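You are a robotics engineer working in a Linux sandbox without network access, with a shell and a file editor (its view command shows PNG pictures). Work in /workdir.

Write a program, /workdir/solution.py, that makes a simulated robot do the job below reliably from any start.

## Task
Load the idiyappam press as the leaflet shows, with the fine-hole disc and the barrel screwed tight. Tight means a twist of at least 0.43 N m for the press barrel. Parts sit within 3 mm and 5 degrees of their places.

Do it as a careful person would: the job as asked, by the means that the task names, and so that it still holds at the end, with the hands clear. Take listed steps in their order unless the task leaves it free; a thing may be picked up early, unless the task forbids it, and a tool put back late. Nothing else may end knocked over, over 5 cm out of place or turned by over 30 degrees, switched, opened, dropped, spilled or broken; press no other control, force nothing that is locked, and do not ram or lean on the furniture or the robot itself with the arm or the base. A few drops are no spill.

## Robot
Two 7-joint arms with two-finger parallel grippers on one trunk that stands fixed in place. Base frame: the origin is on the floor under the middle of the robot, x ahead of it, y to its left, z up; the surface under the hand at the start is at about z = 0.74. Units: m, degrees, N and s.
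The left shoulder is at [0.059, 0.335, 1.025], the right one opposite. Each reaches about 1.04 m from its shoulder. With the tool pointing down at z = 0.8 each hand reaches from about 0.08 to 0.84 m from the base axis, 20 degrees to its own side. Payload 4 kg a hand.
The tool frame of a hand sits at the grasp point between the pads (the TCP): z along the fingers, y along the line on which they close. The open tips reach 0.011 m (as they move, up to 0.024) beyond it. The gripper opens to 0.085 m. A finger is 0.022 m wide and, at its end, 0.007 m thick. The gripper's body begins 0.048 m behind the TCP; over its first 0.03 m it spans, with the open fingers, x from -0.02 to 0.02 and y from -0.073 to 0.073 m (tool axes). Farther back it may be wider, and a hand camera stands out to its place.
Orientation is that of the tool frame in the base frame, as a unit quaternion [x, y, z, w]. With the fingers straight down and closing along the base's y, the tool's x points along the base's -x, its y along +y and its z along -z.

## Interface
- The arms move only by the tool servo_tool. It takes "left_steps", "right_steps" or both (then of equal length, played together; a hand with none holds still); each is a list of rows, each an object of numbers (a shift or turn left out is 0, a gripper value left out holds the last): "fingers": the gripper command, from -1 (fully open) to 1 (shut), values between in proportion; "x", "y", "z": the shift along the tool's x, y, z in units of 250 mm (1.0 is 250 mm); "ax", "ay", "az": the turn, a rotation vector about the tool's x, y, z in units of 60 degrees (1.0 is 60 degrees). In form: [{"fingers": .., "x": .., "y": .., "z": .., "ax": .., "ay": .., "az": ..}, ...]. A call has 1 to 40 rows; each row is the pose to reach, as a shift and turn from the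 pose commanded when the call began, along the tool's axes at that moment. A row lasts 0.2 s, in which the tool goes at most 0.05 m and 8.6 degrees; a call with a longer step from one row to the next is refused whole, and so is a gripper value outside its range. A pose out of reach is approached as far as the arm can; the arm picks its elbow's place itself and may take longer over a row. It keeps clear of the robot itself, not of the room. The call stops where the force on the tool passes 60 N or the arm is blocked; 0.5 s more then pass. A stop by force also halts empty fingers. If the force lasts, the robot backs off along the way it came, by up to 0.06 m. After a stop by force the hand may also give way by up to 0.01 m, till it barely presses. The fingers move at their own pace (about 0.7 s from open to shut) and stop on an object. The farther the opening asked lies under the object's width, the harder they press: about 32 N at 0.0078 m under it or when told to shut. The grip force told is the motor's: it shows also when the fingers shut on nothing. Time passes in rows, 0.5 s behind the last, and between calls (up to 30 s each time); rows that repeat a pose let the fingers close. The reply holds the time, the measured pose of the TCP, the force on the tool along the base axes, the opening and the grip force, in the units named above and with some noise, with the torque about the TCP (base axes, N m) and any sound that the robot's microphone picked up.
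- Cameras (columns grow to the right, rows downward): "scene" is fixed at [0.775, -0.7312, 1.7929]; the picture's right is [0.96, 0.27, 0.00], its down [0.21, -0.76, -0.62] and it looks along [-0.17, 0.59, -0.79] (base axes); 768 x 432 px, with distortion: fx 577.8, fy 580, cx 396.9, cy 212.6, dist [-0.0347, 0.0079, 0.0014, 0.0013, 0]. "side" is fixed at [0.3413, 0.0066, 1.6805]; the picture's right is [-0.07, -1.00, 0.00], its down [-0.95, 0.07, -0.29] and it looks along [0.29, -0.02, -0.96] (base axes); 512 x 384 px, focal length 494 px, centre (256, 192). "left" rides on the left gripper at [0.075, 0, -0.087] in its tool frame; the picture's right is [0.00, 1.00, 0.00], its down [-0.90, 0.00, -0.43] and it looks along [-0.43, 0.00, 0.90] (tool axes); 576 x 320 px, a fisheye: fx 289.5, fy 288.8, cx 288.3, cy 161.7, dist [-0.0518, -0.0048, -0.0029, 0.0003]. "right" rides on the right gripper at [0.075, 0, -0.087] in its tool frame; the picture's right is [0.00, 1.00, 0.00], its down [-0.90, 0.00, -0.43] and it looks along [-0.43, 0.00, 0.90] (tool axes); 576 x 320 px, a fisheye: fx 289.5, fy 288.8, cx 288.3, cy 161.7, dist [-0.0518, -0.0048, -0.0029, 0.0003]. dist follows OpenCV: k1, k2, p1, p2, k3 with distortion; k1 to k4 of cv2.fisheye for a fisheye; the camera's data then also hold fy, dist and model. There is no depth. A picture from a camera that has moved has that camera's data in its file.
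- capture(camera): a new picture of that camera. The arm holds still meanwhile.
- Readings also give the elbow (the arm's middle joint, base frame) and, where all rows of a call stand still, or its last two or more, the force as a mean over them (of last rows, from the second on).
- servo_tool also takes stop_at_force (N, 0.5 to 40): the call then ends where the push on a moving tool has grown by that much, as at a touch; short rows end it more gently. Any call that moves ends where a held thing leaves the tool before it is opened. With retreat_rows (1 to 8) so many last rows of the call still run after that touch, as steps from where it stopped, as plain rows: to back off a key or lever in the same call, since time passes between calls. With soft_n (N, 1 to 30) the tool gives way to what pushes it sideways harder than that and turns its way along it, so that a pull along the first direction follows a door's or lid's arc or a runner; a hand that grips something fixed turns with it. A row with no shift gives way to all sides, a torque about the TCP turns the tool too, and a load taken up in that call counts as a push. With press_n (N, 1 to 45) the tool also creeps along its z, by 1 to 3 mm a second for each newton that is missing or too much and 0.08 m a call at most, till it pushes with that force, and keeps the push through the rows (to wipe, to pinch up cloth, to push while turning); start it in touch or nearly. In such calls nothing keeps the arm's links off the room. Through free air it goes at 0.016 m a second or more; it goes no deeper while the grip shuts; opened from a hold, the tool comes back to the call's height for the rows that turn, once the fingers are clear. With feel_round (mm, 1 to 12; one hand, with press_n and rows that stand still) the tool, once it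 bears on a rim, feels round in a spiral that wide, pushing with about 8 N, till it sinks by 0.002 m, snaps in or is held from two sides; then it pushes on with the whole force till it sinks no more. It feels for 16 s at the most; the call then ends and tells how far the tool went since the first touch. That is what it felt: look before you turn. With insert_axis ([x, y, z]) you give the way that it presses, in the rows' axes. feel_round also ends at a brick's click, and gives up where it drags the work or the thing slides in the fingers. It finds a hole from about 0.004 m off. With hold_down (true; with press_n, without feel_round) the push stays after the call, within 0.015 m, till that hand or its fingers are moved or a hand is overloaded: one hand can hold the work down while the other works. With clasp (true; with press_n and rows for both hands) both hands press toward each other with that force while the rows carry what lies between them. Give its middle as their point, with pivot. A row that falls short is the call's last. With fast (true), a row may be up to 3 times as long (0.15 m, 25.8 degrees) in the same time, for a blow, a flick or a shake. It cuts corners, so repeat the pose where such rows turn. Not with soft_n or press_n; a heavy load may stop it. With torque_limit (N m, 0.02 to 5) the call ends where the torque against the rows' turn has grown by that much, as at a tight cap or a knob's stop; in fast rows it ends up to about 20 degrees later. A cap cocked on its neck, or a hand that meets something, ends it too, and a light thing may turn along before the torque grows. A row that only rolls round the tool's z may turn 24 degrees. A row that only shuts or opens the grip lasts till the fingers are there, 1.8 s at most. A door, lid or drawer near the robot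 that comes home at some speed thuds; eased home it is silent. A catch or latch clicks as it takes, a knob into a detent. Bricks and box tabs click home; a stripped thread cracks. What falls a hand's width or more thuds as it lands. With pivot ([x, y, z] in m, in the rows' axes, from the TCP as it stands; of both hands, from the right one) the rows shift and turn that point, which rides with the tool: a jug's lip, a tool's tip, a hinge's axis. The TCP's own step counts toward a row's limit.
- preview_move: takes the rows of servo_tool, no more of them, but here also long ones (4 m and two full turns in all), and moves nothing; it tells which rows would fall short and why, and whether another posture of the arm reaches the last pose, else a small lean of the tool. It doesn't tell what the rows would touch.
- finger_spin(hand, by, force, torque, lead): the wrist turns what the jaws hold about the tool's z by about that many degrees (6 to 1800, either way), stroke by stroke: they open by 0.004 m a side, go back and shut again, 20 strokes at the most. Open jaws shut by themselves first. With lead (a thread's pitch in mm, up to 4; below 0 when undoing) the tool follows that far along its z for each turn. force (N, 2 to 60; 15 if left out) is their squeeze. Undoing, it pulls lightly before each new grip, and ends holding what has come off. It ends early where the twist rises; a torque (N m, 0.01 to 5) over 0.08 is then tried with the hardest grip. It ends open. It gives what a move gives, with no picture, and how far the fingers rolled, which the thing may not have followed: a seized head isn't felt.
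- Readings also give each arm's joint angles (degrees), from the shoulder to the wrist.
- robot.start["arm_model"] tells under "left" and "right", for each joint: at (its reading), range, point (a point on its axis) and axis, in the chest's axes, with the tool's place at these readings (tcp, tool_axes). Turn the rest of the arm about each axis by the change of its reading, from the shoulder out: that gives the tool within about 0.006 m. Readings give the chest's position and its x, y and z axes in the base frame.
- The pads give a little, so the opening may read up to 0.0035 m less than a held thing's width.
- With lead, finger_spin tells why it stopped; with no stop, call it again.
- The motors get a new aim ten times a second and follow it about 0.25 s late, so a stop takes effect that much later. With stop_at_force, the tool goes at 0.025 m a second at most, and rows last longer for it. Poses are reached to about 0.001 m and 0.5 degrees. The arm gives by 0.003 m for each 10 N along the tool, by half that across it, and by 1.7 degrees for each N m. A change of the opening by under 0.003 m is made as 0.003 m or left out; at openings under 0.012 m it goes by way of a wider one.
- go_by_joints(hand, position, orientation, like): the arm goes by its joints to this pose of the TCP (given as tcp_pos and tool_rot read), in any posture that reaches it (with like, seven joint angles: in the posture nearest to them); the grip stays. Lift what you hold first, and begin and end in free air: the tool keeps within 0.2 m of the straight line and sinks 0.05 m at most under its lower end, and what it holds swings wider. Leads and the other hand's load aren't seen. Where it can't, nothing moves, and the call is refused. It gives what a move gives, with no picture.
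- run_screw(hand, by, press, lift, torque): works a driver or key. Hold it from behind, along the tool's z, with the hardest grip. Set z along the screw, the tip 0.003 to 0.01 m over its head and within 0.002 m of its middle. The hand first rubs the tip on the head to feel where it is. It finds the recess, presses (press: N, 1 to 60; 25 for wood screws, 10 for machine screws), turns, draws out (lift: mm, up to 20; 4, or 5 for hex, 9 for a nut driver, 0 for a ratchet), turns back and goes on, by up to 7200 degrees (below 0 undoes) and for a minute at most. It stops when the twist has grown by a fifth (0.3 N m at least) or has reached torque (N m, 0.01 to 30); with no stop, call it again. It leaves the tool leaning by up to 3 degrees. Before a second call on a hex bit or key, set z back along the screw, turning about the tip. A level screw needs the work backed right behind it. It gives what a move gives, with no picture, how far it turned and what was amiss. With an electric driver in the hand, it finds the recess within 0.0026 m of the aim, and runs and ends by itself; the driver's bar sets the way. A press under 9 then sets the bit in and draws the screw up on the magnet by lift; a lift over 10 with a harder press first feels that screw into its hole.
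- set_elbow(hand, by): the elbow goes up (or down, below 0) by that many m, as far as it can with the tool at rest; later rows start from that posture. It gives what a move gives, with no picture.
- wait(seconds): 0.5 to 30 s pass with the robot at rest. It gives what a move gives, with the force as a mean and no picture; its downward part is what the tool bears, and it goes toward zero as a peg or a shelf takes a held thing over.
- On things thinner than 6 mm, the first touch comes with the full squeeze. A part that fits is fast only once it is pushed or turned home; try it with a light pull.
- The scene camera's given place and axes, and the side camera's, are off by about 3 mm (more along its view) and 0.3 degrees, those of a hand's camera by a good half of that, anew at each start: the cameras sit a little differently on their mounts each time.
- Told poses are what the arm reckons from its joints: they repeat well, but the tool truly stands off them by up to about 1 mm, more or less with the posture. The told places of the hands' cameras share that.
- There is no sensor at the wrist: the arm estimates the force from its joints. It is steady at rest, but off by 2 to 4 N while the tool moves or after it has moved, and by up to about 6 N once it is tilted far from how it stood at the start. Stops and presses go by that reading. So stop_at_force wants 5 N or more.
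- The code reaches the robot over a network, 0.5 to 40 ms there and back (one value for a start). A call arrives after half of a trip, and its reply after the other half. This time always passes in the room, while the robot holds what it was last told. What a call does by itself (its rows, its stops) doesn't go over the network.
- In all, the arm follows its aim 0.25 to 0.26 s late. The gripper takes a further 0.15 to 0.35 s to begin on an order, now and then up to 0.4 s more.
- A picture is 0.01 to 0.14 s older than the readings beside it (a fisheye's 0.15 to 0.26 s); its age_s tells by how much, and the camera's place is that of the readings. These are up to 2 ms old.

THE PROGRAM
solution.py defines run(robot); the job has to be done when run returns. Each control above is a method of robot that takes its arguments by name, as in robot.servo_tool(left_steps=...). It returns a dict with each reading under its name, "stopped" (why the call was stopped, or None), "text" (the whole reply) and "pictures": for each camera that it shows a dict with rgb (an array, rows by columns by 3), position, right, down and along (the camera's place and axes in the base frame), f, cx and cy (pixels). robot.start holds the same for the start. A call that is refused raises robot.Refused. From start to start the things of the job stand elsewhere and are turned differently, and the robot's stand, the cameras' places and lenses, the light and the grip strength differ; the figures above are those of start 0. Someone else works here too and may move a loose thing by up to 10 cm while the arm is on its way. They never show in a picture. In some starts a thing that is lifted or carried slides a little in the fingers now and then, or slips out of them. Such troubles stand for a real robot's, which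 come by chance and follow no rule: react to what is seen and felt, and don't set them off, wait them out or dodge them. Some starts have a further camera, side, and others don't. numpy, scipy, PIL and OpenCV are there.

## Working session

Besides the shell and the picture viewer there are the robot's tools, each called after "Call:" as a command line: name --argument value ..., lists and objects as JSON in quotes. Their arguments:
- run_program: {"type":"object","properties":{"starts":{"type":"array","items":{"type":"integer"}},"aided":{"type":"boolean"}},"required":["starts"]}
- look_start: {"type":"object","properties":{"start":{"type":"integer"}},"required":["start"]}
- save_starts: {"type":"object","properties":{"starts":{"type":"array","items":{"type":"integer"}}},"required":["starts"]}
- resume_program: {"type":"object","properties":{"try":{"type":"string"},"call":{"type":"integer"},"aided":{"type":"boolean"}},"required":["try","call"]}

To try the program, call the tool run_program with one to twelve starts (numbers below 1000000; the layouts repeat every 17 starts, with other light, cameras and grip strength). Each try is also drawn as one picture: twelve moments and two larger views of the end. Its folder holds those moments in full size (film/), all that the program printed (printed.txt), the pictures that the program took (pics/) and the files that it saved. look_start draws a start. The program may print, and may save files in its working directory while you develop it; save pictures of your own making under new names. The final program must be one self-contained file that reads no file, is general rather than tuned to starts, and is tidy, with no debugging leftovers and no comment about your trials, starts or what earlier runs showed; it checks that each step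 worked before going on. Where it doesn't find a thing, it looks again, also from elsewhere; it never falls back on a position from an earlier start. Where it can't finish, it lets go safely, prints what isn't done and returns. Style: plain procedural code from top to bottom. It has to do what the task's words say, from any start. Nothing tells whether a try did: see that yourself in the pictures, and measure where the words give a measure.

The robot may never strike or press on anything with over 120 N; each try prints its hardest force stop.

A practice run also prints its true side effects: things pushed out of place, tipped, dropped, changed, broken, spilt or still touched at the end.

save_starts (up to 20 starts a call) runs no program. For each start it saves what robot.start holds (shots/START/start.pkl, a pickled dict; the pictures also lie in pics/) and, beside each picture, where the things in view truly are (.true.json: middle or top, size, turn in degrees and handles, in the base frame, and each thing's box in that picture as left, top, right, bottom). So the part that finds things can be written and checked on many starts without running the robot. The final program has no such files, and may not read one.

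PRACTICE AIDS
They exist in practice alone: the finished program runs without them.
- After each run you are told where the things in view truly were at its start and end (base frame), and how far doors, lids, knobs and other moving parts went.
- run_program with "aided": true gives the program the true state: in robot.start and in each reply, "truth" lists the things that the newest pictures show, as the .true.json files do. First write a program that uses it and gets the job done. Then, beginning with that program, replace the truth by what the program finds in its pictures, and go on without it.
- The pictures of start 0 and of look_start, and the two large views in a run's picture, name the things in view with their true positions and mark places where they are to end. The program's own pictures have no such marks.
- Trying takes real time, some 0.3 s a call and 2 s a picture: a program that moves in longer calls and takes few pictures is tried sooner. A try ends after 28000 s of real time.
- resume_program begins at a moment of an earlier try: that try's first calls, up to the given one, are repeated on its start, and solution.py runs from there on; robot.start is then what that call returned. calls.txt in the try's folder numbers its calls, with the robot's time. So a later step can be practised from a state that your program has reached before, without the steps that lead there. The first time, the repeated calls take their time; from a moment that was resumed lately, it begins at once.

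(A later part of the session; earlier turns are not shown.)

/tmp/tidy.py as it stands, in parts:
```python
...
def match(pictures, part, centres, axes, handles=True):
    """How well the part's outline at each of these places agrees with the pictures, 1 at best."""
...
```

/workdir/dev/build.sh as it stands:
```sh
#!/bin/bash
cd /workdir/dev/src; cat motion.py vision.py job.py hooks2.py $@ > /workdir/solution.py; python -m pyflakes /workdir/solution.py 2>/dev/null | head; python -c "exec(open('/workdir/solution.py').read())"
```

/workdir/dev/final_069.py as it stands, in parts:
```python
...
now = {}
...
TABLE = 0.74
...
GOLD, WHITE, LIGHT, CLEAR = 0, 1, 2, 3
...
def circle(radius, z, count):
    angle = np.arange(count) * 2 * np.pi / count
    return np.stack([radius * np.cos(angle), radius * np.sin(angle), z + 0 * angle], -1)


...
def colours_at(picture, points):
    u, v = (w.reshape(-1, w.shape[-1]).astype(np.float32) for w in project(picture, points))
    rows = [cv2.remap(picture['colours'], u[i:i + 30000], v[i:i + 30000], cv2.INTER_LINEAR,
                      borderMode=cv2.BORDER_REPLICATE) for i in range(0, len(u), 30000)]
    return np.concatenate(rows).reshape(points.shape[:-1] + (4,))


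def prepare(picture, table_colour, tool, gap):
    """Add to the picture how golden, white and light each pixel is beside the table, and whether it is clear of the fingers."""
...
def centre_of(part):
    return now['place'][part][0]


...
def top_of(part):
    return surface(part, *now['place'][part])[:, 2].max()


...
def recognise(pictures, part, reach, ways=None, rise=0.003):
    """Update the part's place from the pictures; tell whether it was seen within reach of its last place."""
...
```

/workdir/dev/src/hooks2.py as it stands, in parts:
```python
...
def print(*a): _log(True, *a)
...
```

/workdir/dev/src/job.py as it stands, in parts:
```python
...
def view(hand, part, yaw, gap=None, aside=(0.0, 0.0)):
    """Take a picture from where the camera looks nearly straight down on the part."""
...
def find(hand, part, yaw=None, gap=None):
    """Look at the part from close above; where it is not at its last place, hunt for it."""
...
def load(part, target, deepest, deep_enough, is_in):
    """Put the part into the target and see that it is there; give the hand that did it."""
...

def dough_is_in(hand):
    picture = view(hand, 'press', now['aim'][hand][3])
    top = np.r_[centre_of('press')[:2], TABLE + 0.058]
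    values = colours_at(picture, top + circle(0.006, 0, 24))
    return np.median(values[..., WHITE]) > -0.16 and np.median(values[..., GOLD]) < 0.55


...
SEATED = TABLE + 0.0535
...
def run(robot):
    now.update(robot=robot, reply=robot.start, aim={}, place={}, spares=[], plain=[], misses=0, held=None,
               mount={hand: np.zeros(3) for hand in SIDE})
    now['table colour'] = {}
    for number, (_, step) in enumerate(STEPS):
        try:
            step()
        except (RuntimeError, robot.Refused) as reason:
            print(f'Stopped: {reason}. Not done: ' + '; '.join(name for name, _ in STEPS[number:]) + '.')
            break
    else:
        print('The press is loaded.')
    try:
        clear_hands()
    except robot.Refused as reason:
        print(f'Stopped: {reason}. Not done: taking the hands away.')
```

Call:
run_program --starts '[1072,1073,1074,1075,1076,1077,1078,1079]' --aided true

```text
start 1072: the program ran to its end; ended at 984 s after 738 calls; force stops 0; side effects: none; picture: runs/070_start1072/film.png
truly, at the start (base frame, m): press ring middle [0.598, -0.039, 0.751], turned -112.0 degrees; fine-hole disc middle [0.551, 0.213, 0.757], turned -95.0 degrees; dough roll middle [0.561, -0.189, 0.77], turned -102.0 degrees; press plunger middle [0.65, -0.248, 0.795], turned -102.0 degrees; press barrel middle [0.656, 0.203, 0.791], turned -95.0 degrees; star disc middle [0.557, 0.282, 0.757], turned -95.0 degrees; slot disc middle [0.545, 0.143, 0.757], turned -95.0 degrees; blue tray middle [0.606, 0.208, 0.748], turned -95.0 degrees; green tray middle [0.606, -0.239, 0.745], turned -102.0 degrees
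truly, at the end (base frame, m): press ring middle [0.455, -0.006, 0.751], turned 113.0 degrees; fine-hole disc middle [0.455, -0.006, 0.745], turned -179.0 degrees; dough roll middle [0.455, -0.006, 0.772], turned 66.0 degrees; press plunger middle [0.454, -0.005, 0.849], turned -60.0 degrees; press barrel middle [0.455, -0.006, 0.794], turned 121.0 degrees; star disc middle [0.558, 0.282, 0.757], turned -95.0 degrees; slot disc middle [0.545, 0.143, 0.757], turned -95.0 degrees; green tray middle [0.606, -0.239, 0.745], turned -102.0 degrees; blue tray middle [0.606, 0.207, 0.748], turned -95.0 degrees
  28.9 call 18 hunt right ring from pick<set_ring
!119 l bring_over<insert<load<load_disc stopped in row 5 (left hand): the held thing left the tool; the comman []
 118.8 call 104 put_down left disc from load<load_disc
LOST 38 disc gap 0.0435 {'centre': [0.452, 0.049, 0.753], 'tilt': 29}
 145.5 call 124 hunt left disc from load<load_disc
 158.9 call 137 pinch_up_disc left from close_on<pick<load<load_disc
TWIST 1.01
The barrel is tight, at a twist of 1.01 N m.
EMPTY 84 [ 1.0216 -0.7     3.2747  1.    ]
DROPPED dough at 32 mm [('dough', [0.582, -0.083, 0.759], -116.0, 94), ('barrel', [0.455, -0.006, 0.794], 121.0, 0)]
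 548.5 call 405 put_down right dough from load<load_dough<load_dough
DOUGHIN 97 False
DOUGHIN 97 False [('dough', [0.582, -0.083, 0.759], -116.0, 94), ('barrel', [0.455, -0.006, 0.794], 121.0, 0)]
 552.8 call 410 hunt right dough from load<load_dough<load_dough
 597.3 call 447 stand_up right dough from pick<load<load_dough<load_dough
 624.7 call 462 hunt right dough from pick<load<load_dough<load_dough
DOUGHIN 118 True [('dough', [0.455, -0.006, 0.772], 66.0, 180), ('barrel', [0.455, -0.006, 0.794], 121.0, 0)]
DROPPED plunger at 18 mm [('plunger', [0.471, -0.013, 0.892], -57.0, 0), ('barrel', [0.455, -0.006, 0.794], 121.0, 0)]
 730.6 call 564 put_down right plunger from load<load_plunger
!738 r travel<view<stands_in<stands_in  ['heard: thud']
STANDS plunger False [ 0.4691 -0.013   0.794 ] err [133.1 185.   33. ] foot err [133.1 185. ] yaw err -63.5 tilt 0.0/90
 739.2 call 572 hunt right plunger from load<load_plunger
 759.9 call 583 hunt right plunger from find<pick<load<load_plunger
 778.4 call 596 hunt right plunger from pick<load<load_plunger
 803.5 call 613 hunt right plunger from pick<load<load_plunger
 818.5 call 625 hunt right plunger from pick<load<load_plunger
 834.9 call 637 hunt right plunger from pick<load<load_plunger
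 859.4 call 654 hunt right plunger from pick<load<load_plunger
 884.8 call 671 hunt right plunger from pick<load<load_plunger
 905.1 call 686 stand_up right plunger from pick<load<load_plunger
 926.1 call 698 hunt right plunger from pick<load<load_plunger
The press is loaded.
END 984 s, 738 calls, 179 pictures

start 1073: the program ran to its end; ended at 480 s after 338 calls; force stops 0; side effects: none; picture: runs/070_start1073/film.png
truly, at the start (base frame, m): press ring middle [0.597, 0.052, 0.751], turned -105.0 degrees; fine-hole disc middle [0.566, 0.242, 0.757], turned -91.0 degrees; dough roll middle [0.559, -0.142, 0.77], turned -92.0 degrees; press plunger middle [0.657, -0.186, 0.795], turned -92.0 degrees; press barrel middle [0.671, 0.24, 0.791], turned -91.0 degrees; slot disc middle [0.564, 0.172, 0.757], turned -91.0 degrees; star disc middle [0.567, 0.312, 0.757], turned -91.0 degrees; blue tray middle [0.621, 0.241, 0.748], turned -91.0 degrees; green tray middle [0.612, -0.185, 0.745], turned -92.0 degrees
truly, at the end (base frame, m): press ring middle [0.451, 0.003, 0.751], turned 124.0 degrees; fine-hole disc middle [0.451, 0.003, 0.745], turned 166.0 degrees; dough roll middle [0.471, -0.008, 0.867], turned -93.0 degrees; press plunger middle [0.657, -0.186, 0.795], turned -92.0 degrees; press barrel middle [0.451, 0.003, 0.794], turned 127.0 degrees; slot disc middle [0.564, 0.172, 0.757], turned -91.0 degrees; blue tray middle [0.621, 0.241, 0.748], turned -91.0 degrees; green tray middle [0.612, -0.185, 0.745], turned -92.0 degrees
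TWIST 0.85
The barrel is tight, at a twist of 0.85 N m.
EMPTY 61 [ 0.9227 -0.7     3.1688  1.    ]
DROPPED dough at 23 mm [('dough', [0.471, -0.008, 0.867], -93.0, 0), ('barrel', [0.451, 0.003, 0.794], 127.0, 0)]
 445.9 call 317 put_down right dough from load<load_dough<load_dough
DOUGHIN 72 False
DOUGHIN 72 False [('dough', [0.471, -0.008, 0.867], -93.0, 0), ('barrel', [0.451, 0.003, 0.794], 127.0, 0)]
 450.1 call 322 hunt right dough from load<load_dough<load_dough
Stopped: the dough is not to be found. Not done: putting in the dough; resting the plunger on the dough.
END 480 s, 338 calls, 79 pictures

start 1074: the program ran to its end; ended at 527 s after 398 calls; force stops 0; side effects: none; picture: runs/070_start1074/film.png
truly, at the start (base frame, m): press ring middle [0.652, -0.071, 0.751], turned -88.0 degrees; fine-hole disc middle [0.593, 0.16, 0.757], turned -88.0 degrees; dough roll middle [0.603, -0.259, 0.77], turned -95.0 degrees; press plunger middle [0.699, -0.308, 0.795], turned -95.0 degrees; press barrel middle [0.698, 0.163, 0.791], turned -88.0 degrees; star disc middle [0.59, 0.23, 0.757], turned -88.0 degrees; slot disc middle [0.595, 0.09, 0.757], turned -88.0 degrees; blue tray middle [0.648, 0.162, 0.748], turned -88.0 degrees; green tray middle [0.654, -0.304, 0.745], turned -95.0 degrees
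truly, at the end (base frame, m): press ring middle [0.465, -0.004, 0.751], turned 137.0 degrees; fine-hole disc middle [0.464, -0.004, 0.745], turned 164.0 degrees; dough roll middle [0.477, -0.067, 0.759], turned -46.0 degrees; press plunger middle [0.699, -0.308, 0.795], turned -95.0 degrees; press barrel middle [0.465, -0.004, 0.794], turned 121.0 degrees; star disc middle [0.59, 0.23, 0.757], turned -88.0 degrees; green tray middle [0.654, -0.304, 0.745], turned -95.0 degrees; blue tray middle [0.648, 0.162, 0.748], turned -88.0 degrees; slot disc middle [0.595, 0.09, 0.757], turned -88.0 degrees
TWIST 1.0
The barrel is tight, at a twist of 0.99 N m.
EMPTY 60 [ 1.0854 -0.7     3.2988  1.    ]
!444 r fingers<bring_over<insert<load  ['heard: thud']
DROPPED dough at 49 mm [('dough', [0.477, -0.067, 0.759], -46.0, 86), ('barrel', [0.463, -0.006, 0.794], 121.0, 0)]
 445.0 call 323 put_down right dough from load<load_dough<load_dough
DOUGHIN 75 False
DOUGHIN 75 False [('dough', [0.477, -0.067, 0.759], -46.0, 86), ('barrel', [0.463, -0.006, 0.794], 121.0, 0)]
 449.0 call 328 hunt right dough from load<load_dough<load_dough
 460.4 call 340 hunt right dough from pick<load<load_dough<load_dough
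 475.7 call 355 hunt right dough from pick<load<load_dough<load_dough
 488.0 call 366 hunt right dough from find<pick<load<load_dough
 497.2 call 374 hunt right dough from find<pick<load<load_dough
 507.3 call 382 hunt right dough from find<pick<load<load_dough
 517.7 call 391 hunt right dough from find<pick<load<load_dough
Stopped: the dough cannot be made out. Not done: putting in the dough; resting the plunger on the dough.
END 527 s, 398 calls, 98 pictures

start 1075: the program ran to its end; ended at 793 s after 594 calls; force stops 0; side effects: none; picture: runs/070_start1075/film.png
truly, at the start (base frame, m): press ring middle [0.645, 0.004, 0.751], turned -89.0 degrees; fine-hole disc middle [0.602, 0.178, 0.757], turned -80.0 degrees; dough roll middle [0.603, -0.19, 0.77], turned -88.0 degrees; press plunger middle [0.704, -0.226, 0.795], turned -88.0 degrees; press barrel middle [0.705, 0.195, 0.791], turned -80.0 degrees; star disc middle [0.59, 0.247, 0.757], turned -80.0 degrees; slot disc middle [0.614, 0.109, 0.757], turned -80.0 degrees; blue tray middle [0.656, 0.187, 0.748], turned -80.0 degrees; green tray middle [0.659, -0.228, 0.745], turned -88.0 degrees
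truly, at the end (base frame, m): press ring middle [0.454, -0.001, 0.751], turned 123.0 degrees; fine-hole disc middle [0.454, -0.001, 0.745], turned 154.0 degrees; dough roll middle [0.455, 0.0, 0.772], turned -52.0 degrees; press plunger middle [0.454, -0.001, 0.849], turned 111.0 degrees; press barrel middle [0.454, -0.001, 0.794], turned 112.0 degrees; star disc middle [0.59, 0.247, 0.757], turned -80.0 degrees; green tray middle [0.659, -0.228, 0.745], turned -88.0 degrees; blue tray middle [0.656, 0.187, 0.748], turned -80.0 degrees; slot disc middle [0.614, 0.109, 0.757], turned -80.0 degrees
TWIST 1.03
The barrel is tight, at a twist of 1.03 N m.
EMPTY 59 [ 1.0309 -0.7     3.222   1.    ]
!449 r fingers<bring_over<insert<load  ['heard: thud']
DROPPED dough at 52 mm [('dough', [0.549, 0.011, 0.759], -56.0, 86), ('barrel', [0.459, 0.003, 0.794], 125.0, 0)]
 450.5 call 317 put_down right dough from load<load_dough<load_dough
DOUGHIN 72 False
DOUGHIN 72 False [('dough', [0.549, 0.011, 0.759], -56.0, 86), ('barrel', [0.459, 0.003, 0.794], 125.0, 0)]
 454.9 call 322 hunt right dough from load<load_dough<load_dough
 495.9 call 358 stand_up right dough from pick<load<load_dough<load_dough
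 523.4 call 374 hunt right dough from pick<load<load_dough<load_dough
DOUGHIN 93 True [('dough', [0.46, 0.004, 0.772], -39.0, 0), ('barrel', [0.459, 0.003, 0.794], 125.0, 0)]
DROPPED plunger at 36 mm [('plunger', [0.504, -0.096, 0.761], -6.0, 90), ('barrel', [0.46, 0.003, 0.794], 125.0, 0)]
 634.4 call 480 put_down right plunger from load<load_plunger
STANDS plunger False [ 0.4919 -0.0106  0.794 ] err [-12.1  85.4  33. ] foot err [-12.1  85.4] yaw err -48.5 tilt 0.0/90
 640.3 call 486 hunt right plunger from load<load_plunger
 663.5 call 500 stand_up right plunger from pick<load<load_plunger
 694.5 call 517 hunt right plunger from pick<load<load_plunger
 729.8 call 546 hunt right press from bring_over<insert<load<load_plunger
The press is loaded.
END 793 s, 594 calls, 144 pictures

start 1076: the program ran to its end; ended at 882 s after 638 calls; force stops 0; side effects: none; picture: runs/070_start1076/film.png
truly, at the start (base frame, m): press ring middle [0.645, 0.0, 0.751], turned -82.0 degrees; fine-hole disc middle [0.596, 0.191, 0.757], turned -76.0 degrees; dough roll middle [0.612, -0.196, 0.77], turned -88.0 degrees; press plunger middle [0.714, -0.232, 0.795], turned -88.0 degrees; press barrel middle [0.698, 0.216, 0.791], turned -76.0 degrees; slot disc middle [0.613, 0.123, 0.757], turned -76.0 degrees; star disc middle [0.579, 0.259, 0.757], turned -76.0 degrees; blue tray middle [0.649, 0.204, 0.748], turned -76.0 degrees; green tray middle [0.669, -0.234, 0.745], turned -88.0 degrees
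truly, at the end (base frame, m): press ring middle [0.47, -0.011, 0.751], turned 157.0 degrees; fine-hole disc middle [0.469, -0.011, 0.745], turned 164.0 degrees; dough roll middle [0.468, -0.013, 0.772], turned -106.0 degrees; press plunger middle [0.531, -0.031, 0.794], turned 3.0 degrees; press barrel middle [0.47, -0.011, 0.794], turned 129.0 degrees; star disc middle [0.579, 0.259, 0.757], turned -76.0 degrees; blue tray middle [0.649, 0.204, 0.748], turned -76.0 degrees; slot disc middle [0.613, 0.123, 0.757], turned -76.0 degrees; green tray middle [0.669, -0.234, 0.745], turned -88.0 degrees
  25.6 call 18 hunt left ring from pick<set_ring
TWIST 0.6
TWIST 0.94
The barrel is tight, at a twist of 0.94 N m.
EMPTY 67 [ 0.9859 -0.7     3.2057  1.    ]
DROPPED dough at 44 mm [('dough', [0.543, 0.042, 0.759], -40.0, 86), ('barrel', [0.47, -0.011, 0.794], 129.0, 0)]
 554.2 call 380 put_down right dough from load<load_dough<load_dough
DOUGHIN 80 False
DOUGHIN 80 False [('dough', [0.543, 0.042, 0.759], -40.0, 86), ('barrel', [0.47, -0.011, 0.794], 129.0, 0)]
 558.5 call 385 hunt right dough from load<load_dough<load_dough
 598.9 call 421 stand_up right dough from pick<load<load_dough<load_dough
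 622.1 call 434 hunt right dough from pick<load<load_dough<load_dough
HELD 97 dough False [ 0.553  -0.0885  0.7906] err [ 4.  -1.5 -0.4] foot err [11.  -5.4] yaw err 0.0 tilt 17.9/1 m 0.61 off [-5.1  0.2 22.6]
 669.2 call 485 put_down right dough from load<load_dough<load_dough
HELD 99 dough False [ 0.5564 -0.0932  0.7791] err [-3.6  1.8 14.1] foot err [-0.6  0.5] yaw err 0.0 tilt 7.2/1 m 0.95 off [-6.7  3.4 34.8]
HELD 100 dough False [ 0.5589 -0.0937  0.7743] err [-2.1  1.3  8.3] foot err [-2.   1.3] yaw err 0.0 tilt 0.4/0 m 1.00 off [-13.4   4.1  50.4]
HELD 101 dough False [ 0.5592 -0.0939  0.7776] err [-1.8  1.1 11.6] foot err [-2.   1.4] yaw err 0.0 tilt 0.8/0 m 1.00 off [-19.5   4.2  62.3]
 681.4 call 498 hunt right dough from load<load_dough<load_dough
DOUGHIN 112 True [('dough', [0.468, -0.013, 0.772], -106.0, 0), ('barrel', [0.47, -0.011, 0.794], 129.0, 0)]
DROPPED plunger at 37 mm [('plunger', [0.531, -0.031, 0.794], 3.0, 16), ('barrel', [0.47, -0.011, 0.794], 129.0, 0)]
 776.2 call 588 put_down right plunger from load<load_plunger
STANDS plunger False [ 0.5045 -0.0225  0.794 ] err [-26.5   8.5   0. ] foot err [-26.5   8.5] yaw err -53.6 tilt 0.0/16
 782.1 call 594 hunt right plunger from load<load_plunger
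 825.0 call 607 hunt right plunger from find<pick<load<load_plunger
 838.2 call 615 hunt right plunger from find<pick<load<load_plunger
 853.4 call 623 hunt right plunger from find<pick<load<load_plunger
 868.5 call 631 hunt right plunger from find<pick<load<load_plunger
Stopped: the plunger cannot be made out. Not done: resting the plunger on the dough.
END 882 s, 638 calls, 146 pictures

start 1077: the program ran to its end; ended at 558 s after 415 calls; force stops 0; side effects: none; picture: runs/070_start1077/film.png
truly, at the start (base frame, m): press ring middle [0.711, -0.038, 0.751], turned -109.0 degrees; fine-hole disc middle [0.649, 0.216, 0.757], turned -105.0 degrees; dough roll middle [0.668, -0.18, 0.77], turned -93.0 degrees; press plunger middle [0.765, -0.226, 0.795], turned -93.0 degrees; press barrel middle [0.751, 0.189, 0.791], turned -105.0 degrees; slot disc middle [0.631, 0.149, 0.757], turned -105.0 degrees; star disc middle [0.668, 0.284, 0.757], turned -105.0 degrees; blue tray middle [0.703, 0.202, 0.748], turned -105.0 degrees; green tray middle [0.72, -0.223, 0.745], turned -93.0 degrees
truly, at the end (base frame, m): press ring middle [0.45, 0.0, 0.751], turned 113.0 degrees; fine-hole disc middle [0.45, 0.0, 0.745], turned 159.0 degrees; dough roll middle [0.444, 0.003, 0.853], turned -103.0 degrees; press plunger middle [0.51, 0.0, 0.791], turned -42.0 degrees; press barrel middle [0.45, 0.0, 0.794], turned 119.0 degrees; star disc middle [0.668, 0.284, 0.757], turned -105.0 degrees; slot disc middle [0.631, 0.149, 0.757], turned -105.0 degrees; blue tray middle [0.702, 0.202, 0.748], turned -105.0 degrees; green tray middle [0.72, -0.223, 0.745], turned -93.0 degrees
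  25.0 call 18 hunt right ring from pick<set_ring
TWIST 0.98
The barrel is tight, at a twist of 0.98 N m.
EMPTY 68 [ 0.958  -0.7     3.2028  1.    ]
DROPPED dough at 17 mm [('dough', [0.444, 0.003, 0.853], -103.0, 55), ('barrel', [0.45, 0.0, 0.794], 119.0, 0)]
 459.9 call 339 put_down right dough from load<load_dough<load_dough
DOUGHIN 81 True [('dough', [0.444, 0.003, 0.853], -103.0, 55), ('barrel', [0.45, 0.0, 0.794], 119.0, 0)]
 503.7 call 379 hunt right press from bring_over<insert<load<load_plunger
Stopped: the press is not to be found. Not done: resting the plunger on the dough.
 528.8 call 400 put_down right plunger from clear_hands
END 558 s, 415 calls, 108 pictures

start 1078: the program ran to its end; ended at 666 s after 508 calls; force stops 0; side effects: none; picture: runs/070_start1078/film.png
truly, at the start (base frame, m): press ring middle [0.577, -0.037, 0.751], turned -115.0 degrees; fine-hole disc middle [0.556, 0.187, 0.757], turned -87.0 degrees; dough roll middle [0.564, -0.188, 0.77], turned -100.0 degrees; press plunger middle [0.656, -0.244, 0.795], turned -100.0 degrees; press barrel middle [0.66, 0.192, 0.791], turned -87.0 degrees; slot disc middle [0.559, 0.117, 0.757], turned -87.0 degrees; star disc middle [0.552, 0.257, 0.757], turned -87.0 degrees; blue tray middle [0.61, 0.19, 0.748], turned -87.0 degrees; green tray middle [0.612, -0.237, 0.745], turned -100.0 degrees; leaflet middle [0.87, -0.032, 0.873], turned -91.0 degrees
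truly, at the end (base frame, m): press ring middle [0.451, 0.002, 0.751], turned 114.0 degrees; fine-hole disc middle [0.451, 0.003, 0.745], turned 168.0 degrees; dough roll middle [0.446, 0.004, 0.853], turned -125.0 degrees; press plunger middle [0.511, 0.019, 0.791], turned -37.0 degrees; press barrel middle [0.451, 0.002, 0.794], turned 125.0 degrees; star disc middle [0.552, 0.257, 0.757], turned -87.0 degrees; green tray middle [0.612, -0.236, 0.745], turned -100.0 degrees; blue tray middle [0.61, 0.19, 0.748], turned -87.0 degrees; slot disc middle [0.559, 0.117, 0.757], turned -87.0 degrees
TWIST 1.06
The barrel is tight, at a twist of 1.06 N m.
EMPTY 67 [ 1.0307 -0.7     3.2688  1.    ]
LOST 70 dough gap 0.0352 {'centre': [0.573, -0.281, 0.77], 'tilt': 0}
 443.9 call 315 hunt right dough from pick<load<load_dough<load_dough
DROPPED dough at 20 mm [('dough', [0.446, 0.004, 0.853], -125.0, 59), ('barrel', [0.451, 0.002, 0.794], 125.0, 0)]
 499.2 call 377 put_down right dough from load<load_dough<load_dough
DOUGHIN 87 True [('dough', [0.446, 0.004, 0.853], -125.0, 59), ('barrel', [0.451, 0.002, 0.794], 125.0, 0)]
HELD 91 plunger False [ 0.6543 -0.2436  0.7934] err [-0.7  0.4 -1.6] foot err [-1.   0.4] yaw err -0.3 tilt 0.3/1 m 0.93 off [ 0.1 -0.3 59.4]
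 518.0 call 395 put_down right plunger from load<load_plunger
 527.3 call 402 hunt right plunger from load<load_plunger
HELD 98 plunger False [ 0.6425 -0.2157  0.7934] err [-1.5  1.3 -1.6] foot err [-0.9  1.7] yaw err -0.2 tilt 0.8/1 m 0.95 off [-0.2  1.1 57.8]
 550.3 call 421 put_down right plunger from load<load_plunger
 566.4 call 433 hunt right plunger from load<load_plunger
 607.8 call 468 hunt right press from bring_over<insert<load<load_plunger
Stopped: the press is not to be found. Not done: resting the plunger on the dough.
 633.8 call 490 put_down right plunger from clear_hands
END 666 s, 508 calls, 129 pictures

start 1079: the program ran to its end; ended at 771 s after 583 calls; force stops 0; side effects: press plunger on the floor; picture: runs/070_start1079/film.png
truly, at the start (base frame, m): press ring middle [0.66, -0.072, 0.751], turned -95.0 degrees; fine-hole disc middle [0.59, 0.14, 0.757], turned -97.0 degrees; dough roll middle [0.603, -0.249, 0.77], turned -91.0 degrees; press plunger middle [0.702, -0.29, 0.795], turned -91.0 degrees; press barrel middle [0.694, 0.128, 0.791], turned -97.0 degrees; green tray middle [0.657, -0.29, 0.745], turned -91.0 degrees; star disc middle [0.598, 0.21, 0.757], turned -97.0 degrees; slot disc middle [0.581, 0.071, 0.757], turned -97.0 degrees; blue tray middle [0.644, 0.134, 0.748], turned -97.0 degrees
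truly, at the end (base frame, m): press ring middle [0.459, 0.0, 0.751], turned 135.0 degrees; fine-hole disc middle [0.458, 0.0, 0.745], turned 79.0 degrees; dough roll middle [0.46, 0.001, 0.772], turned 63.0 degrees; press plunger middle [0.193, 0.42, 0.021], turned -108.0 degrees; press barrel middle [0.459, 0.0, 0.794], turned 126.0 degrees; star disc middle [0.598, 0.21, 0.757], turned -97.0 degrees; green tray middle [0.657, -0.29, 0.745], turned -91.0 degrees; slot disc middle [0.582, 0.071, 0.757], turned -97.0 degrees; blue tray middle [0.644, 0.134, 0.748], turned -97.0 degrees
  27.0 call 18 hunt right ring from pick<set_ring
!109 l shift_held<carry<bring_over<insert stopped in row 3 (left hand): the held thing left the tool; the comman []
LOST 32 disc gap 0.0449 {'centre': [0.529, 0.143, 0.75], 'tilt': 21}
 109.0 call 95 put_down left disc from load<load_disc
 111.9 call 97 hunt left disc from load<load_disc
 124.3 call 109 pinch_up_disc left from close_on<pick<load<load_disc
 134.9 call 115 put_down left disc from pick<load<load_disc
!136 l shift_held<carry<put_down<pick stopped in row 3 (left hand): the held thing left the tool; the comman []
LOST 38 disc gap 0.0432 {'centre': [0.527, 0.144, 0.75], 'tilt': 20}
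 139.3 call 119 hunt left disc from pick<load<load_disc
 152.0 call 131 hunt left disc from pick<load<load_disc
 163.5 call 143 pinch_up_disc left from close_on<pick<load<load_disc
TWIST 0.88
The barrel is tight, at a twist of 0.88 N m.
EMPTY 80 [ 1.0308 -0.7     3.2298  1.    ]
DROPPED dough at 26 mm [('dough', [0.593, -0.067, 0.759], -101.0, 94), ('barrel', [0.459, 0.0, 0.794], 125.0, 0)]
 520.3 call 388 put_down right dough from load<load_dough<load_dough
DOUGHIN 95 False
DOUGHIN 95 False [('dough', [0.593, -0.067, 0.759], -101.0, 94), ('barrel', [0.459, 0.0, 0.794], 125.0, 0)]
 524.5 call 393 hunt right dough from load<load_dough<load_dough
 576.5 call 436 stand_up right dough from pick<load<load_dough<load_dough
 604.9 call 452 hunt right dough from pick<load<load_dough<load_dough
DOUGHIN 116 True [('dough', [0.46, 0.001, 0.772], 63.0, 180), ('barrel', [0.459, 0.0, 0.794], 125.0, 0)]
!723 r fingers<bring_over<insert<load  ['heard: thud']
DROPPED plunger at 12 mm [('plunger', [0.193, 0.42, 0.023], -108.0, 91), ('barrel', [0.459, 0.0, 0.794], 126.0, 0)]
 723.2 call 563 put_down right plunger from load<load_plunger
STANDS plunger False [ 0.4688 -0.0039  0.794 ] err [ 275.8 -423.9  773. ] foot err [ 275.8 -423.9] yaw err 55.3 tilt 0.0/90
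 729.2 call 569 hunt right plunger from load<load_plunger
Stopped: the plunger is not to be found. Not done: resting the plunger on the dough.
END 771 s, 583 calls, 141 pictures
```

```bash
cp /workdir/dev/final_069.py /workdir/solution.py
```

```text
(no output)
```

```bash
cd /workdir/runs; python - <<'EOF'
import glob,re,collections,os
tot=0; C=collections.Counter(); ex=collections.defaultdict(list)
for f in sorted(glob.glob('0[3-7]*_start*/full.txt')):
    run=os.path.dirname(f)
    if run[:3] in ('065','066','067','068','070'): continue
    L=open(f).read().split('\n')
    if not any('load_plunger' in l or 'load_dough' in l for l in L): continue
    tot+=1
    last=''
    for i,l in enumerate(L):
        m=re.match(r'\s+[\d.]+ [LR] (\S+) \[([^\]]*)\]',l)
        if m: last=m.group(1); pos=m.group(2)
        m=re.match(r'LOST \d+ (\w+)',l)
        k=None
        if m: k=('LOST',m.group(1))
        m=re.match(r'HELD \d+ (\w+) False',l)
        if m: k=('SLID',m.group(1))
        if k and 'put_down' not in last:
            z=float(pos.split()[2])
            stage=last.split('<')[0]+'<'+(last.split('<')+[''])[1]
            C[k+(stage,)]+=1; ex[k+(stage,)].append(run[:3]+'_'+run.split('start')[1])
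print(tot)
for k in sorted(C): print(k,C[k],sorted(set(ex[k]))[:8])
EOF
```

```text
133
('LOST', 'barrel', 'shift_held<carry') 1 ['050_137']
('LOST', 'disc', 'fingers<pinch_up_disc') 2 ['054_176', '056_199']
('LOST', 'disc', 'shift_held<bring_over') 1 ['056_199']
('LOST', 'disc', 'shift_held<carry') 18 ['050_138', '052_154', '054_170', '054_176', '056_194', '056_195', '056_199', '057_199']
('LOST', 'disc', 'travel<hunt') 3 ['056_199']
('LOST', 'dough', 'slide_on_dough<close_on') 1 ['052_162']
('LOST', 'ring', 'shift_held<carry') 17 ['035_13', '047_104', '047_122', '050_145', '051_152', '052_154', '055_184', '056_1002']
('SLID', 'barrel', 'shift_held<bring_over') 1 ['055_183']
('SLID', 'barrel', 'shift_held<carry') 15 ['047_121', '047_122', '050_144', '051_149', '054_170', '054_176', '055_183', '055_184']
('SLID', 'barrel', 'touch_down<lower') 14 ['055_183']
('SLID', 'dough', 'close_on<pick') 1 ['035_1']
('SLID', 'dough', 'shift_held<carry') 1 ['035_14']
('SLID', 'plunger', '<') 1 ['062_1017']
('SLID', 'plunger', 'shift_held<carry') 11 ['039_102', '050_145', '052_160', '055_188', '056_195', '058_1017', '062_1017', '063_1029']
```

```bash
cd /workdir/runs; python - <<'EOF'
import pickle,cv2,numpy as np
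ims=[]
for r,i in (('070_start1077',81),('070_start1078',87),('070_start1073',72),('070_start1072',118),('070_start1074',97),('070_start1076',145)):
    D=pickle.load(open(r+'/data.pkl','rb'))
    im=cv2.imdecode(D[i]['png'],1)
    cv2.putText(im,'%s %d %s'%(r[-4:],i,D[i]['tag'][:30]),(5,15),0,0.5,(0,255,255),1)
    ims.append(im)
cv2.imwrite('/tmp/m.png',np.vstack([np.hstack(ims[i:i+2]) for i in range(0,6,2)]))
EOF
```

```text
(no output)
```

View /tmp/m.png

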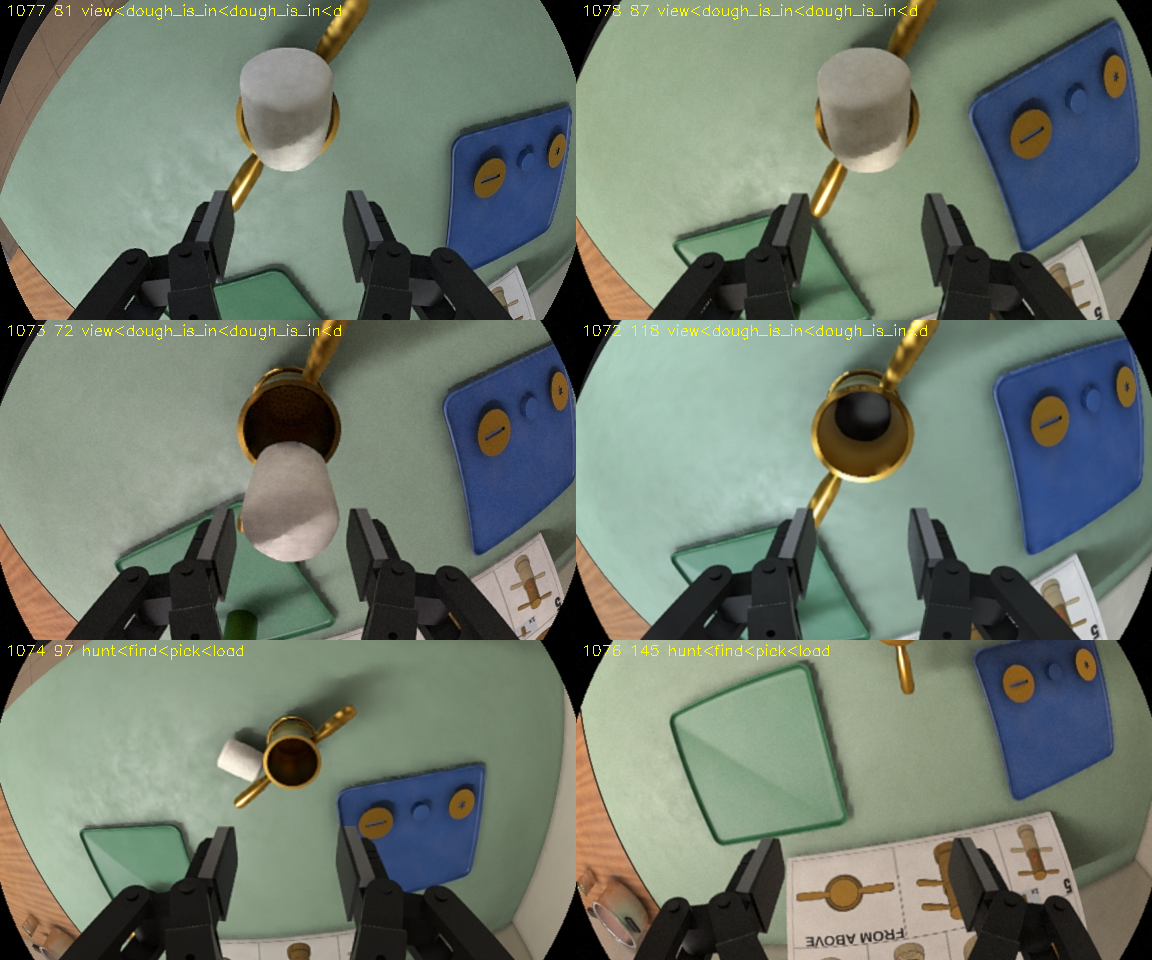

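```bash
cd /workdir/runs; cat > /tmp/dchk.py <<'EOF'
import glob,pickle,sys,os
exec(open('/workdir/dev/final_069.py').read())
rows=[]
for f in sorted(glob.glob('0[5-7]*_start*/data.pkl')):
    try: D=pickle.load(open(f,'rb'))
    except Exception: continue
    for i,d in enumerate(D):
        if 'dough_is_in' not in d['tag'] or 'state' not in d: continue
        now.clear(); now.update(pickle.loads(d['state']))
        pic=dict(d); pic['rgb']=cv2.imdecode(d['png'],1)[:,:,::-1]
        prepare(pic,d['T'],d['pose'],d['gap'])
        c0=centre_of('press').copy()
        top=np.r_[c0[:2],TABLE+0.058]
        v=np.median(colours_at(pic,top+circle(0.006,0,24)),0)
        ok=recognise([pic],'press',0.015,rise=0.0)
        m=match([pic],'press',*now['place']['press'])
        c=centre_of('press')
        rim=colours_at(pic,np.r_[c[:2],top_of('press')]+circle(0.024,0,24))
        v2=np.median(colours_at(pic,np.r_[c[:2],TABLE+0.058]+circle(0.006,0,24)),0)
        t=d['all_truth'].get('dough',{}).get('centre')
        rows.append((f[:-9],i,ok,round(m,2),np.round(v[:3],2),np.round(v2[:3],2),round(float(np.mean(rim[:,GOLD]>0.3)),2),round(1000*np.linalg.norm((c-c0)[:2]),1),t))
print(len(rows))
pos=[r for r in rows if r[4][1]>-0.16 and r[4][0]<0.55]
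print('pos',len(pos),'recognised',sum(r[2] for r in pos))
for r in sorted(pos,key=lambda r:r[3])[:8]: print(r)
print()
for r in sorted(pos,key=lambda r:r[6])[:6]: print(r)
print()
for r in sorted(pos,key=lambda r:r[4][1])[:4]: print(r)
for r in sorted(pos,key=lambda r:-r[4][0])[:4]: print(r)
for r in sorted(pos,key=lambda r:-r[4][2])[:5]: print(r)
print('neg')
for r in rows:
    if not (r[4][1]>-0.16 and r[4][0]<0.55): print(r)
EOF
python /tmp/dchk.py
```

```text
116
pos 110 recognised 108
('070_start1078', 87, False, np.float64(0.49), array([0.07, 0.71, 4.91], dtype=float32), array([0.07, 0.71, 4.91], dtype=float32), 0.33, np.float64(0.0), [0.446, 0.004, 0.853])
('070_start1077', 81, False, np.float64(0.52), array([0.06, 0.73, 5.05], dtype=float32), array([0.06, 0.73, 5.05], dtype=float32), 0.33, np.float64(0.0), [0.444, 0.003, 0.853])
('055_start185', 87, True, np.float64(0.84), array([0.1 , 0.62, 3.87], dtype=float32), array([0.1 , 0.63, 3.87], dtype=float32), 0.96, np.float64(0.6), [0.457, 0.002, 0.772])
('063_start1018', 77, True, np.float64(0.84), array([0.08, 0.59, 3.99], dtype=float32), array([0.08, 0.61, 3.86], dtype=float32), 0.83, np.float64(1.1), [0.464, -0.003, 0.772])
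('056_start1000', 78, True, np.float64(0.85), array([0.11, 0.56, 3.88], dtype=float32), array([0.12, 0.54, 3.84], dtype=float32), 0.79, np.float64(0.3), [0.456, 0.001, 0.772])
('051_start149', 107, True, np.float64(0.89), array([0.11, 0.48, 3.63], dtype=float32), array([0.13, 0.46, 3.5 ], dtype=float32), 0.96, np.float64(1.0), [0.458, 0.001, 0.772])
('052_start159', 82, True, np.float64(0.89), array([0.1 , 0.42, 3.43], dtype=float32), array([0.1 , 0.41, 3.38], dtype=float32), 0.88, np.float64(0.5), [0.455, -0.007, 0.772])
('054_start170', 102, True, np.float64(0.89), array([0.13, 0.57, 3.62], dtype=float32), array([0.14, 0.54, 3.56], dtype=float32), 0.92, np.float64(0.6), [0.455, 0.003, 0.772])

('070_start1077', 81, False, np.float64(0.52), array([0.06, 0.73, 5.05], dtype=float32), array([0.06, 0.73, 5.05], dtype=float32), 0.33, np.float64(0.0), [0.444, 0.003, 0.853])
('070_start1078', 87, False, np.float64(0.49), array([0.07, 0.71, 4.91], dtype=float32), array([0.07, 0.71, 4.91], dtype=float32), 0.33, np.float64(0.0), [0.446, 0.004, 0.853])
('056_start1000', 78, True, np.float64(0.85), array([0.11, 0.56, 3.88], dtype=float32), array([0.12, 0.54, 3.84], dtype=float32), 0.79, np.float64(0.3), [0.456, 0.001, 0.772])
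('052_start167', 77, True, np.float64(0.92), array([0.1 , 0.6 , 3.91], dtype=float32), array([0.1 , 0.59, 3.87], dtype=float32), 0.83, np.float64(0.5), [0.454, -0.008, 0.772])
('063_start1018', 77, True, np.float64(0.84), array([0.08, 0.59, 3.99], dtype=float32), array([0.08, 0.61, 3.86], dtype=float32), 0.83, np.float64(1.1), [0.464, -0.003, 0.772])
('052_start159', 82, True, np.float64(0.89), array([0.1 , 0.42, 3.43], dtype=float32), array([0.1 , 0.41, 3.38], dtype=float32), 0.88, np.float64(0.5), [0.455, -0.007, 0.772])

('063_start1028', 74, True, np.float64(0.91), array([0.14, 0.35, 3.39], dtype=float32), array([0.15, 0.3 , 3.29], dtype=float32), 1.0, np.float64(0.9), [0.459, -0.009, 0.772])
('058_start1023', 77, True, np.float64(0.92), array([0.16, 0.37, 3.4 ], dtype=float32), array([0.17, 0.35, 3.38], dtype=float32), 1.0, np.float64(0.2), [0.459, -0.004, 0.772])
('050_start144', 83, True, np.float64(0.91), array([0.18, 0.38, 3.38], dtype=float32), array([0.17, 0.4 , 3.41], dtype=float32), 1.0, np.float64(0.5), [0.453, 0.001, 0.772])
('057_start1006', 74, True, np.float64(0.9), array([0.15, 0.39, 3.27], dtype=float32), array([0.16, 0.32, 3.22], dtype=float32), 0.96, np.float64(0.8), [0.446, 0.0, 0.772])
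('050_start144', 83, True, np.float64(0.91), array([0.18, 0.38, 3.38], dtype=float32), array([0.17, 0.4 , 3.41], dtype=float32), 1.0, np.float64(0.5), [0.453, 0.001, 0.772])
('056_start1004', 77, True, np.float64(0.94), array([0.18, 0.41, 3.41], dtype=float32), array([0.19, 0.4 , 3.36], dtype=float32), 1.0, np.float64(0.5), [0.471, -0.001, 0.772])
('050_start142', 77, True, np.float64(0.91), array([0.17, 0.52, 3.41], dtype=float32), array([0.17, 0.53, 3.37], dtype=float32), 0.96, np.float64(0.2), [0.456, -0.01, 0.772])
('050_start146', 84, True, np.float64(0.93), array([0.17, 0.4 , 3.45], dtype=float32), array([0.17, 0.29, 3.4 ], dtype=float32), 1.0, np.float64(0.6), [0.46, -0.018, 0.772])
('070_start1077', 81, False, np.float64(0.52), array([0.06, 0.73, 5.05], dtype=float32), array([0.06, 0.73, 5.05], dtype=float32), 0.33, np.float64(0.0), [0.444, 0.003, 0.853])
('070_start1078', 87, False, np.float64(0.49), array([0.07, 0.71, 4.91], dtype=float32), array([0.07, 0.71, 4.91], dtype=float32), 0.33, np.float64(0.0), [0.446, 0.004, 0.853])
('056_start1002', 83, True, np.float64(0.91), array([0.09, 0.56, 4.04], dtype=float32), array([0.09, 0.51, 3.95], dtype=float32), 1.0, np.float64(1.7), [0.455, -0.004, 0.772])
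('063_start1018', 77, True, np.float64(0.84), array([0.08, 0.59, 3.99], dtype=float32), array([0.08, 0.61, 3.86], dtype=float32), 0.83, np.float64(1.1), [0.464, -0.003, 0.772])
('056_start196', 73, True, np.float64(0.92), array([0.08, 0.59, 3.98], dtype=float32), array([0.08, 0.58, 3.94], dtype=float32), 1.0, np.float64(0.4), [0.464, -0.014, 0.772])
neg
('070_start1072', 97, True, np.float64(0.93), array([ 0.96, -0.7 ,  3.24], dtype=float32), array([ 0.97, -0.7 ,  3.24], dtype=float32), 1.0, np.float64(0.4), [0.582, -0.083, 0.759])
('070_start1073', 72, False, np.float64(0.62), array([ 0.94, -0.7 ,  3.25], dtype=float32), array([ 0.94, -0.7 ,  3.25], dtype=float32), 0.71, np.float64(0.0), [0.471, -0.008, 0.867])
('070_start1074', 75, True, np.float64(0.93), array([ 0.93, -0.7 ,  3.18], dtype=float32), array([ 0.94, -0.7 ,  3.2 ], dtype=float32), 1.0, np.float64(0.4), [0.477, -0.067, 0.759])
('070_start1075', 72, True, np.float64(0.91), array([ 0.86, -0.7 ,  3.14], dtype=float32), array([ 0.88, -0.7 ,  3.14], dtype=float32), 1.0, np.float64(0.3), [0.549, 0.011, 0.759])
('070_start1076', 80, True, np.float64(0.9), array([ 0.92, -0.7 ,  3.17], dtype=float32), array([ 0.92, -0.7 ,  3.15], dtype=float32), 0.96, np.float64(0.9), [0.543, 0.042, 0.759])
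('070_start1079', 95, True, np.float64(0.94), array([ 1.14, -0.7 ,  3.35], dtype=float32), array([ 1.13, -0.7 ,  3.35], dtype=float32), 1.0, np.float64(0.3), [0.593, -0.067, 0.759])
```

```bash
cd /workdir/dev/src; python - <<'EOF'
s=open('job.py').read()
old='''def dough_is_in(hand):
    picture = view(hand, 'press', now['aim'][hand][3])
    top = np.r_[centre_of('press')[:2], TABLE + 0.058]
'''
new='''def dough_is_in(hand):
    """Whether the barrel's rim is free and the dough shows down in its bore."""
    picture = find(hand, 'press', now['aim'][hand][3])
    centre_of('press')[2] = SEATED
    top = np.r_[centre_of('press')[:2], TABLE + 0.058]
'''
assert old in s
s=s.replace(old,new)
old="except (RuntimeError, robot.Refused) as reason:"
assert old in s
s=s.replace(old,"except (RuntimeError, ValueError, robot.Refused) as reason:")
open('job.py','w').write(s)
EOF
cat > /tmp/dchk2.py <<'EOF'
import glob,pickle,sys,os
exec(open('/workdir/dev/src/motion.py').read()+open('/workdir/dev/src/vision.py').read()+open('/workdir/dev/src/job.py').read())
rows=[]
for f in sorted(glob.glob('/workdir/runs/0[5-7]*_start*/data.pkl')):
    try: D=pickle.load(open(f,'rb'))
    except Exception: continue
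    for i,d in enumerate(D):
        if 'dough_is_in' not in d['tag'] or 'state' not in d: continue
        now.clear(); now.update(pickle.loads(d['state']))
        pic=dict(d); pic['rgb']=cv2.imdecode(d['png'],1)[:,:,::-1]
        prepare(pic,d['T'],d['pose'],d['gap'])
        c0=centre_of('press').copy()
        ok=recognise([pic],'press',0.015)
        c=centre_of('press')
        v2=np.median(colours_at(pic,np.r_[c[:2],TABLE+0.058]+circle(0.006,0,24)),0)
        t=d['all_truth'].get('barrel',{}).get('centre')
        rows.append((ok,ok and v2[1]>-0.16 and v2[0]<0.55,1000*np.linalg.norm((c-t)[:2]) if t else 0,1000*np.linalg.norm((c0-t)[:2]) if t else 0,1000*(c-c0)[2]))
r=np.array(rows,float); print(len(r),r[:,:2].sum(0),'xy err new',r[:,2].mean(),r[:,2].max(),'old',r[:,3].mean(),r[:,3].max(),'dz',r[:,4].min(),r[:,4].max())
EOF
python /tmp/dchk2.py; ../build.sh
```

```text
116 [113. 108.] xy err new 0.8303812589487167 2.8158365883757845 old 0.776678918413555 2.036950851224202 dz -4.586739780695126 0.6833347102614962
```

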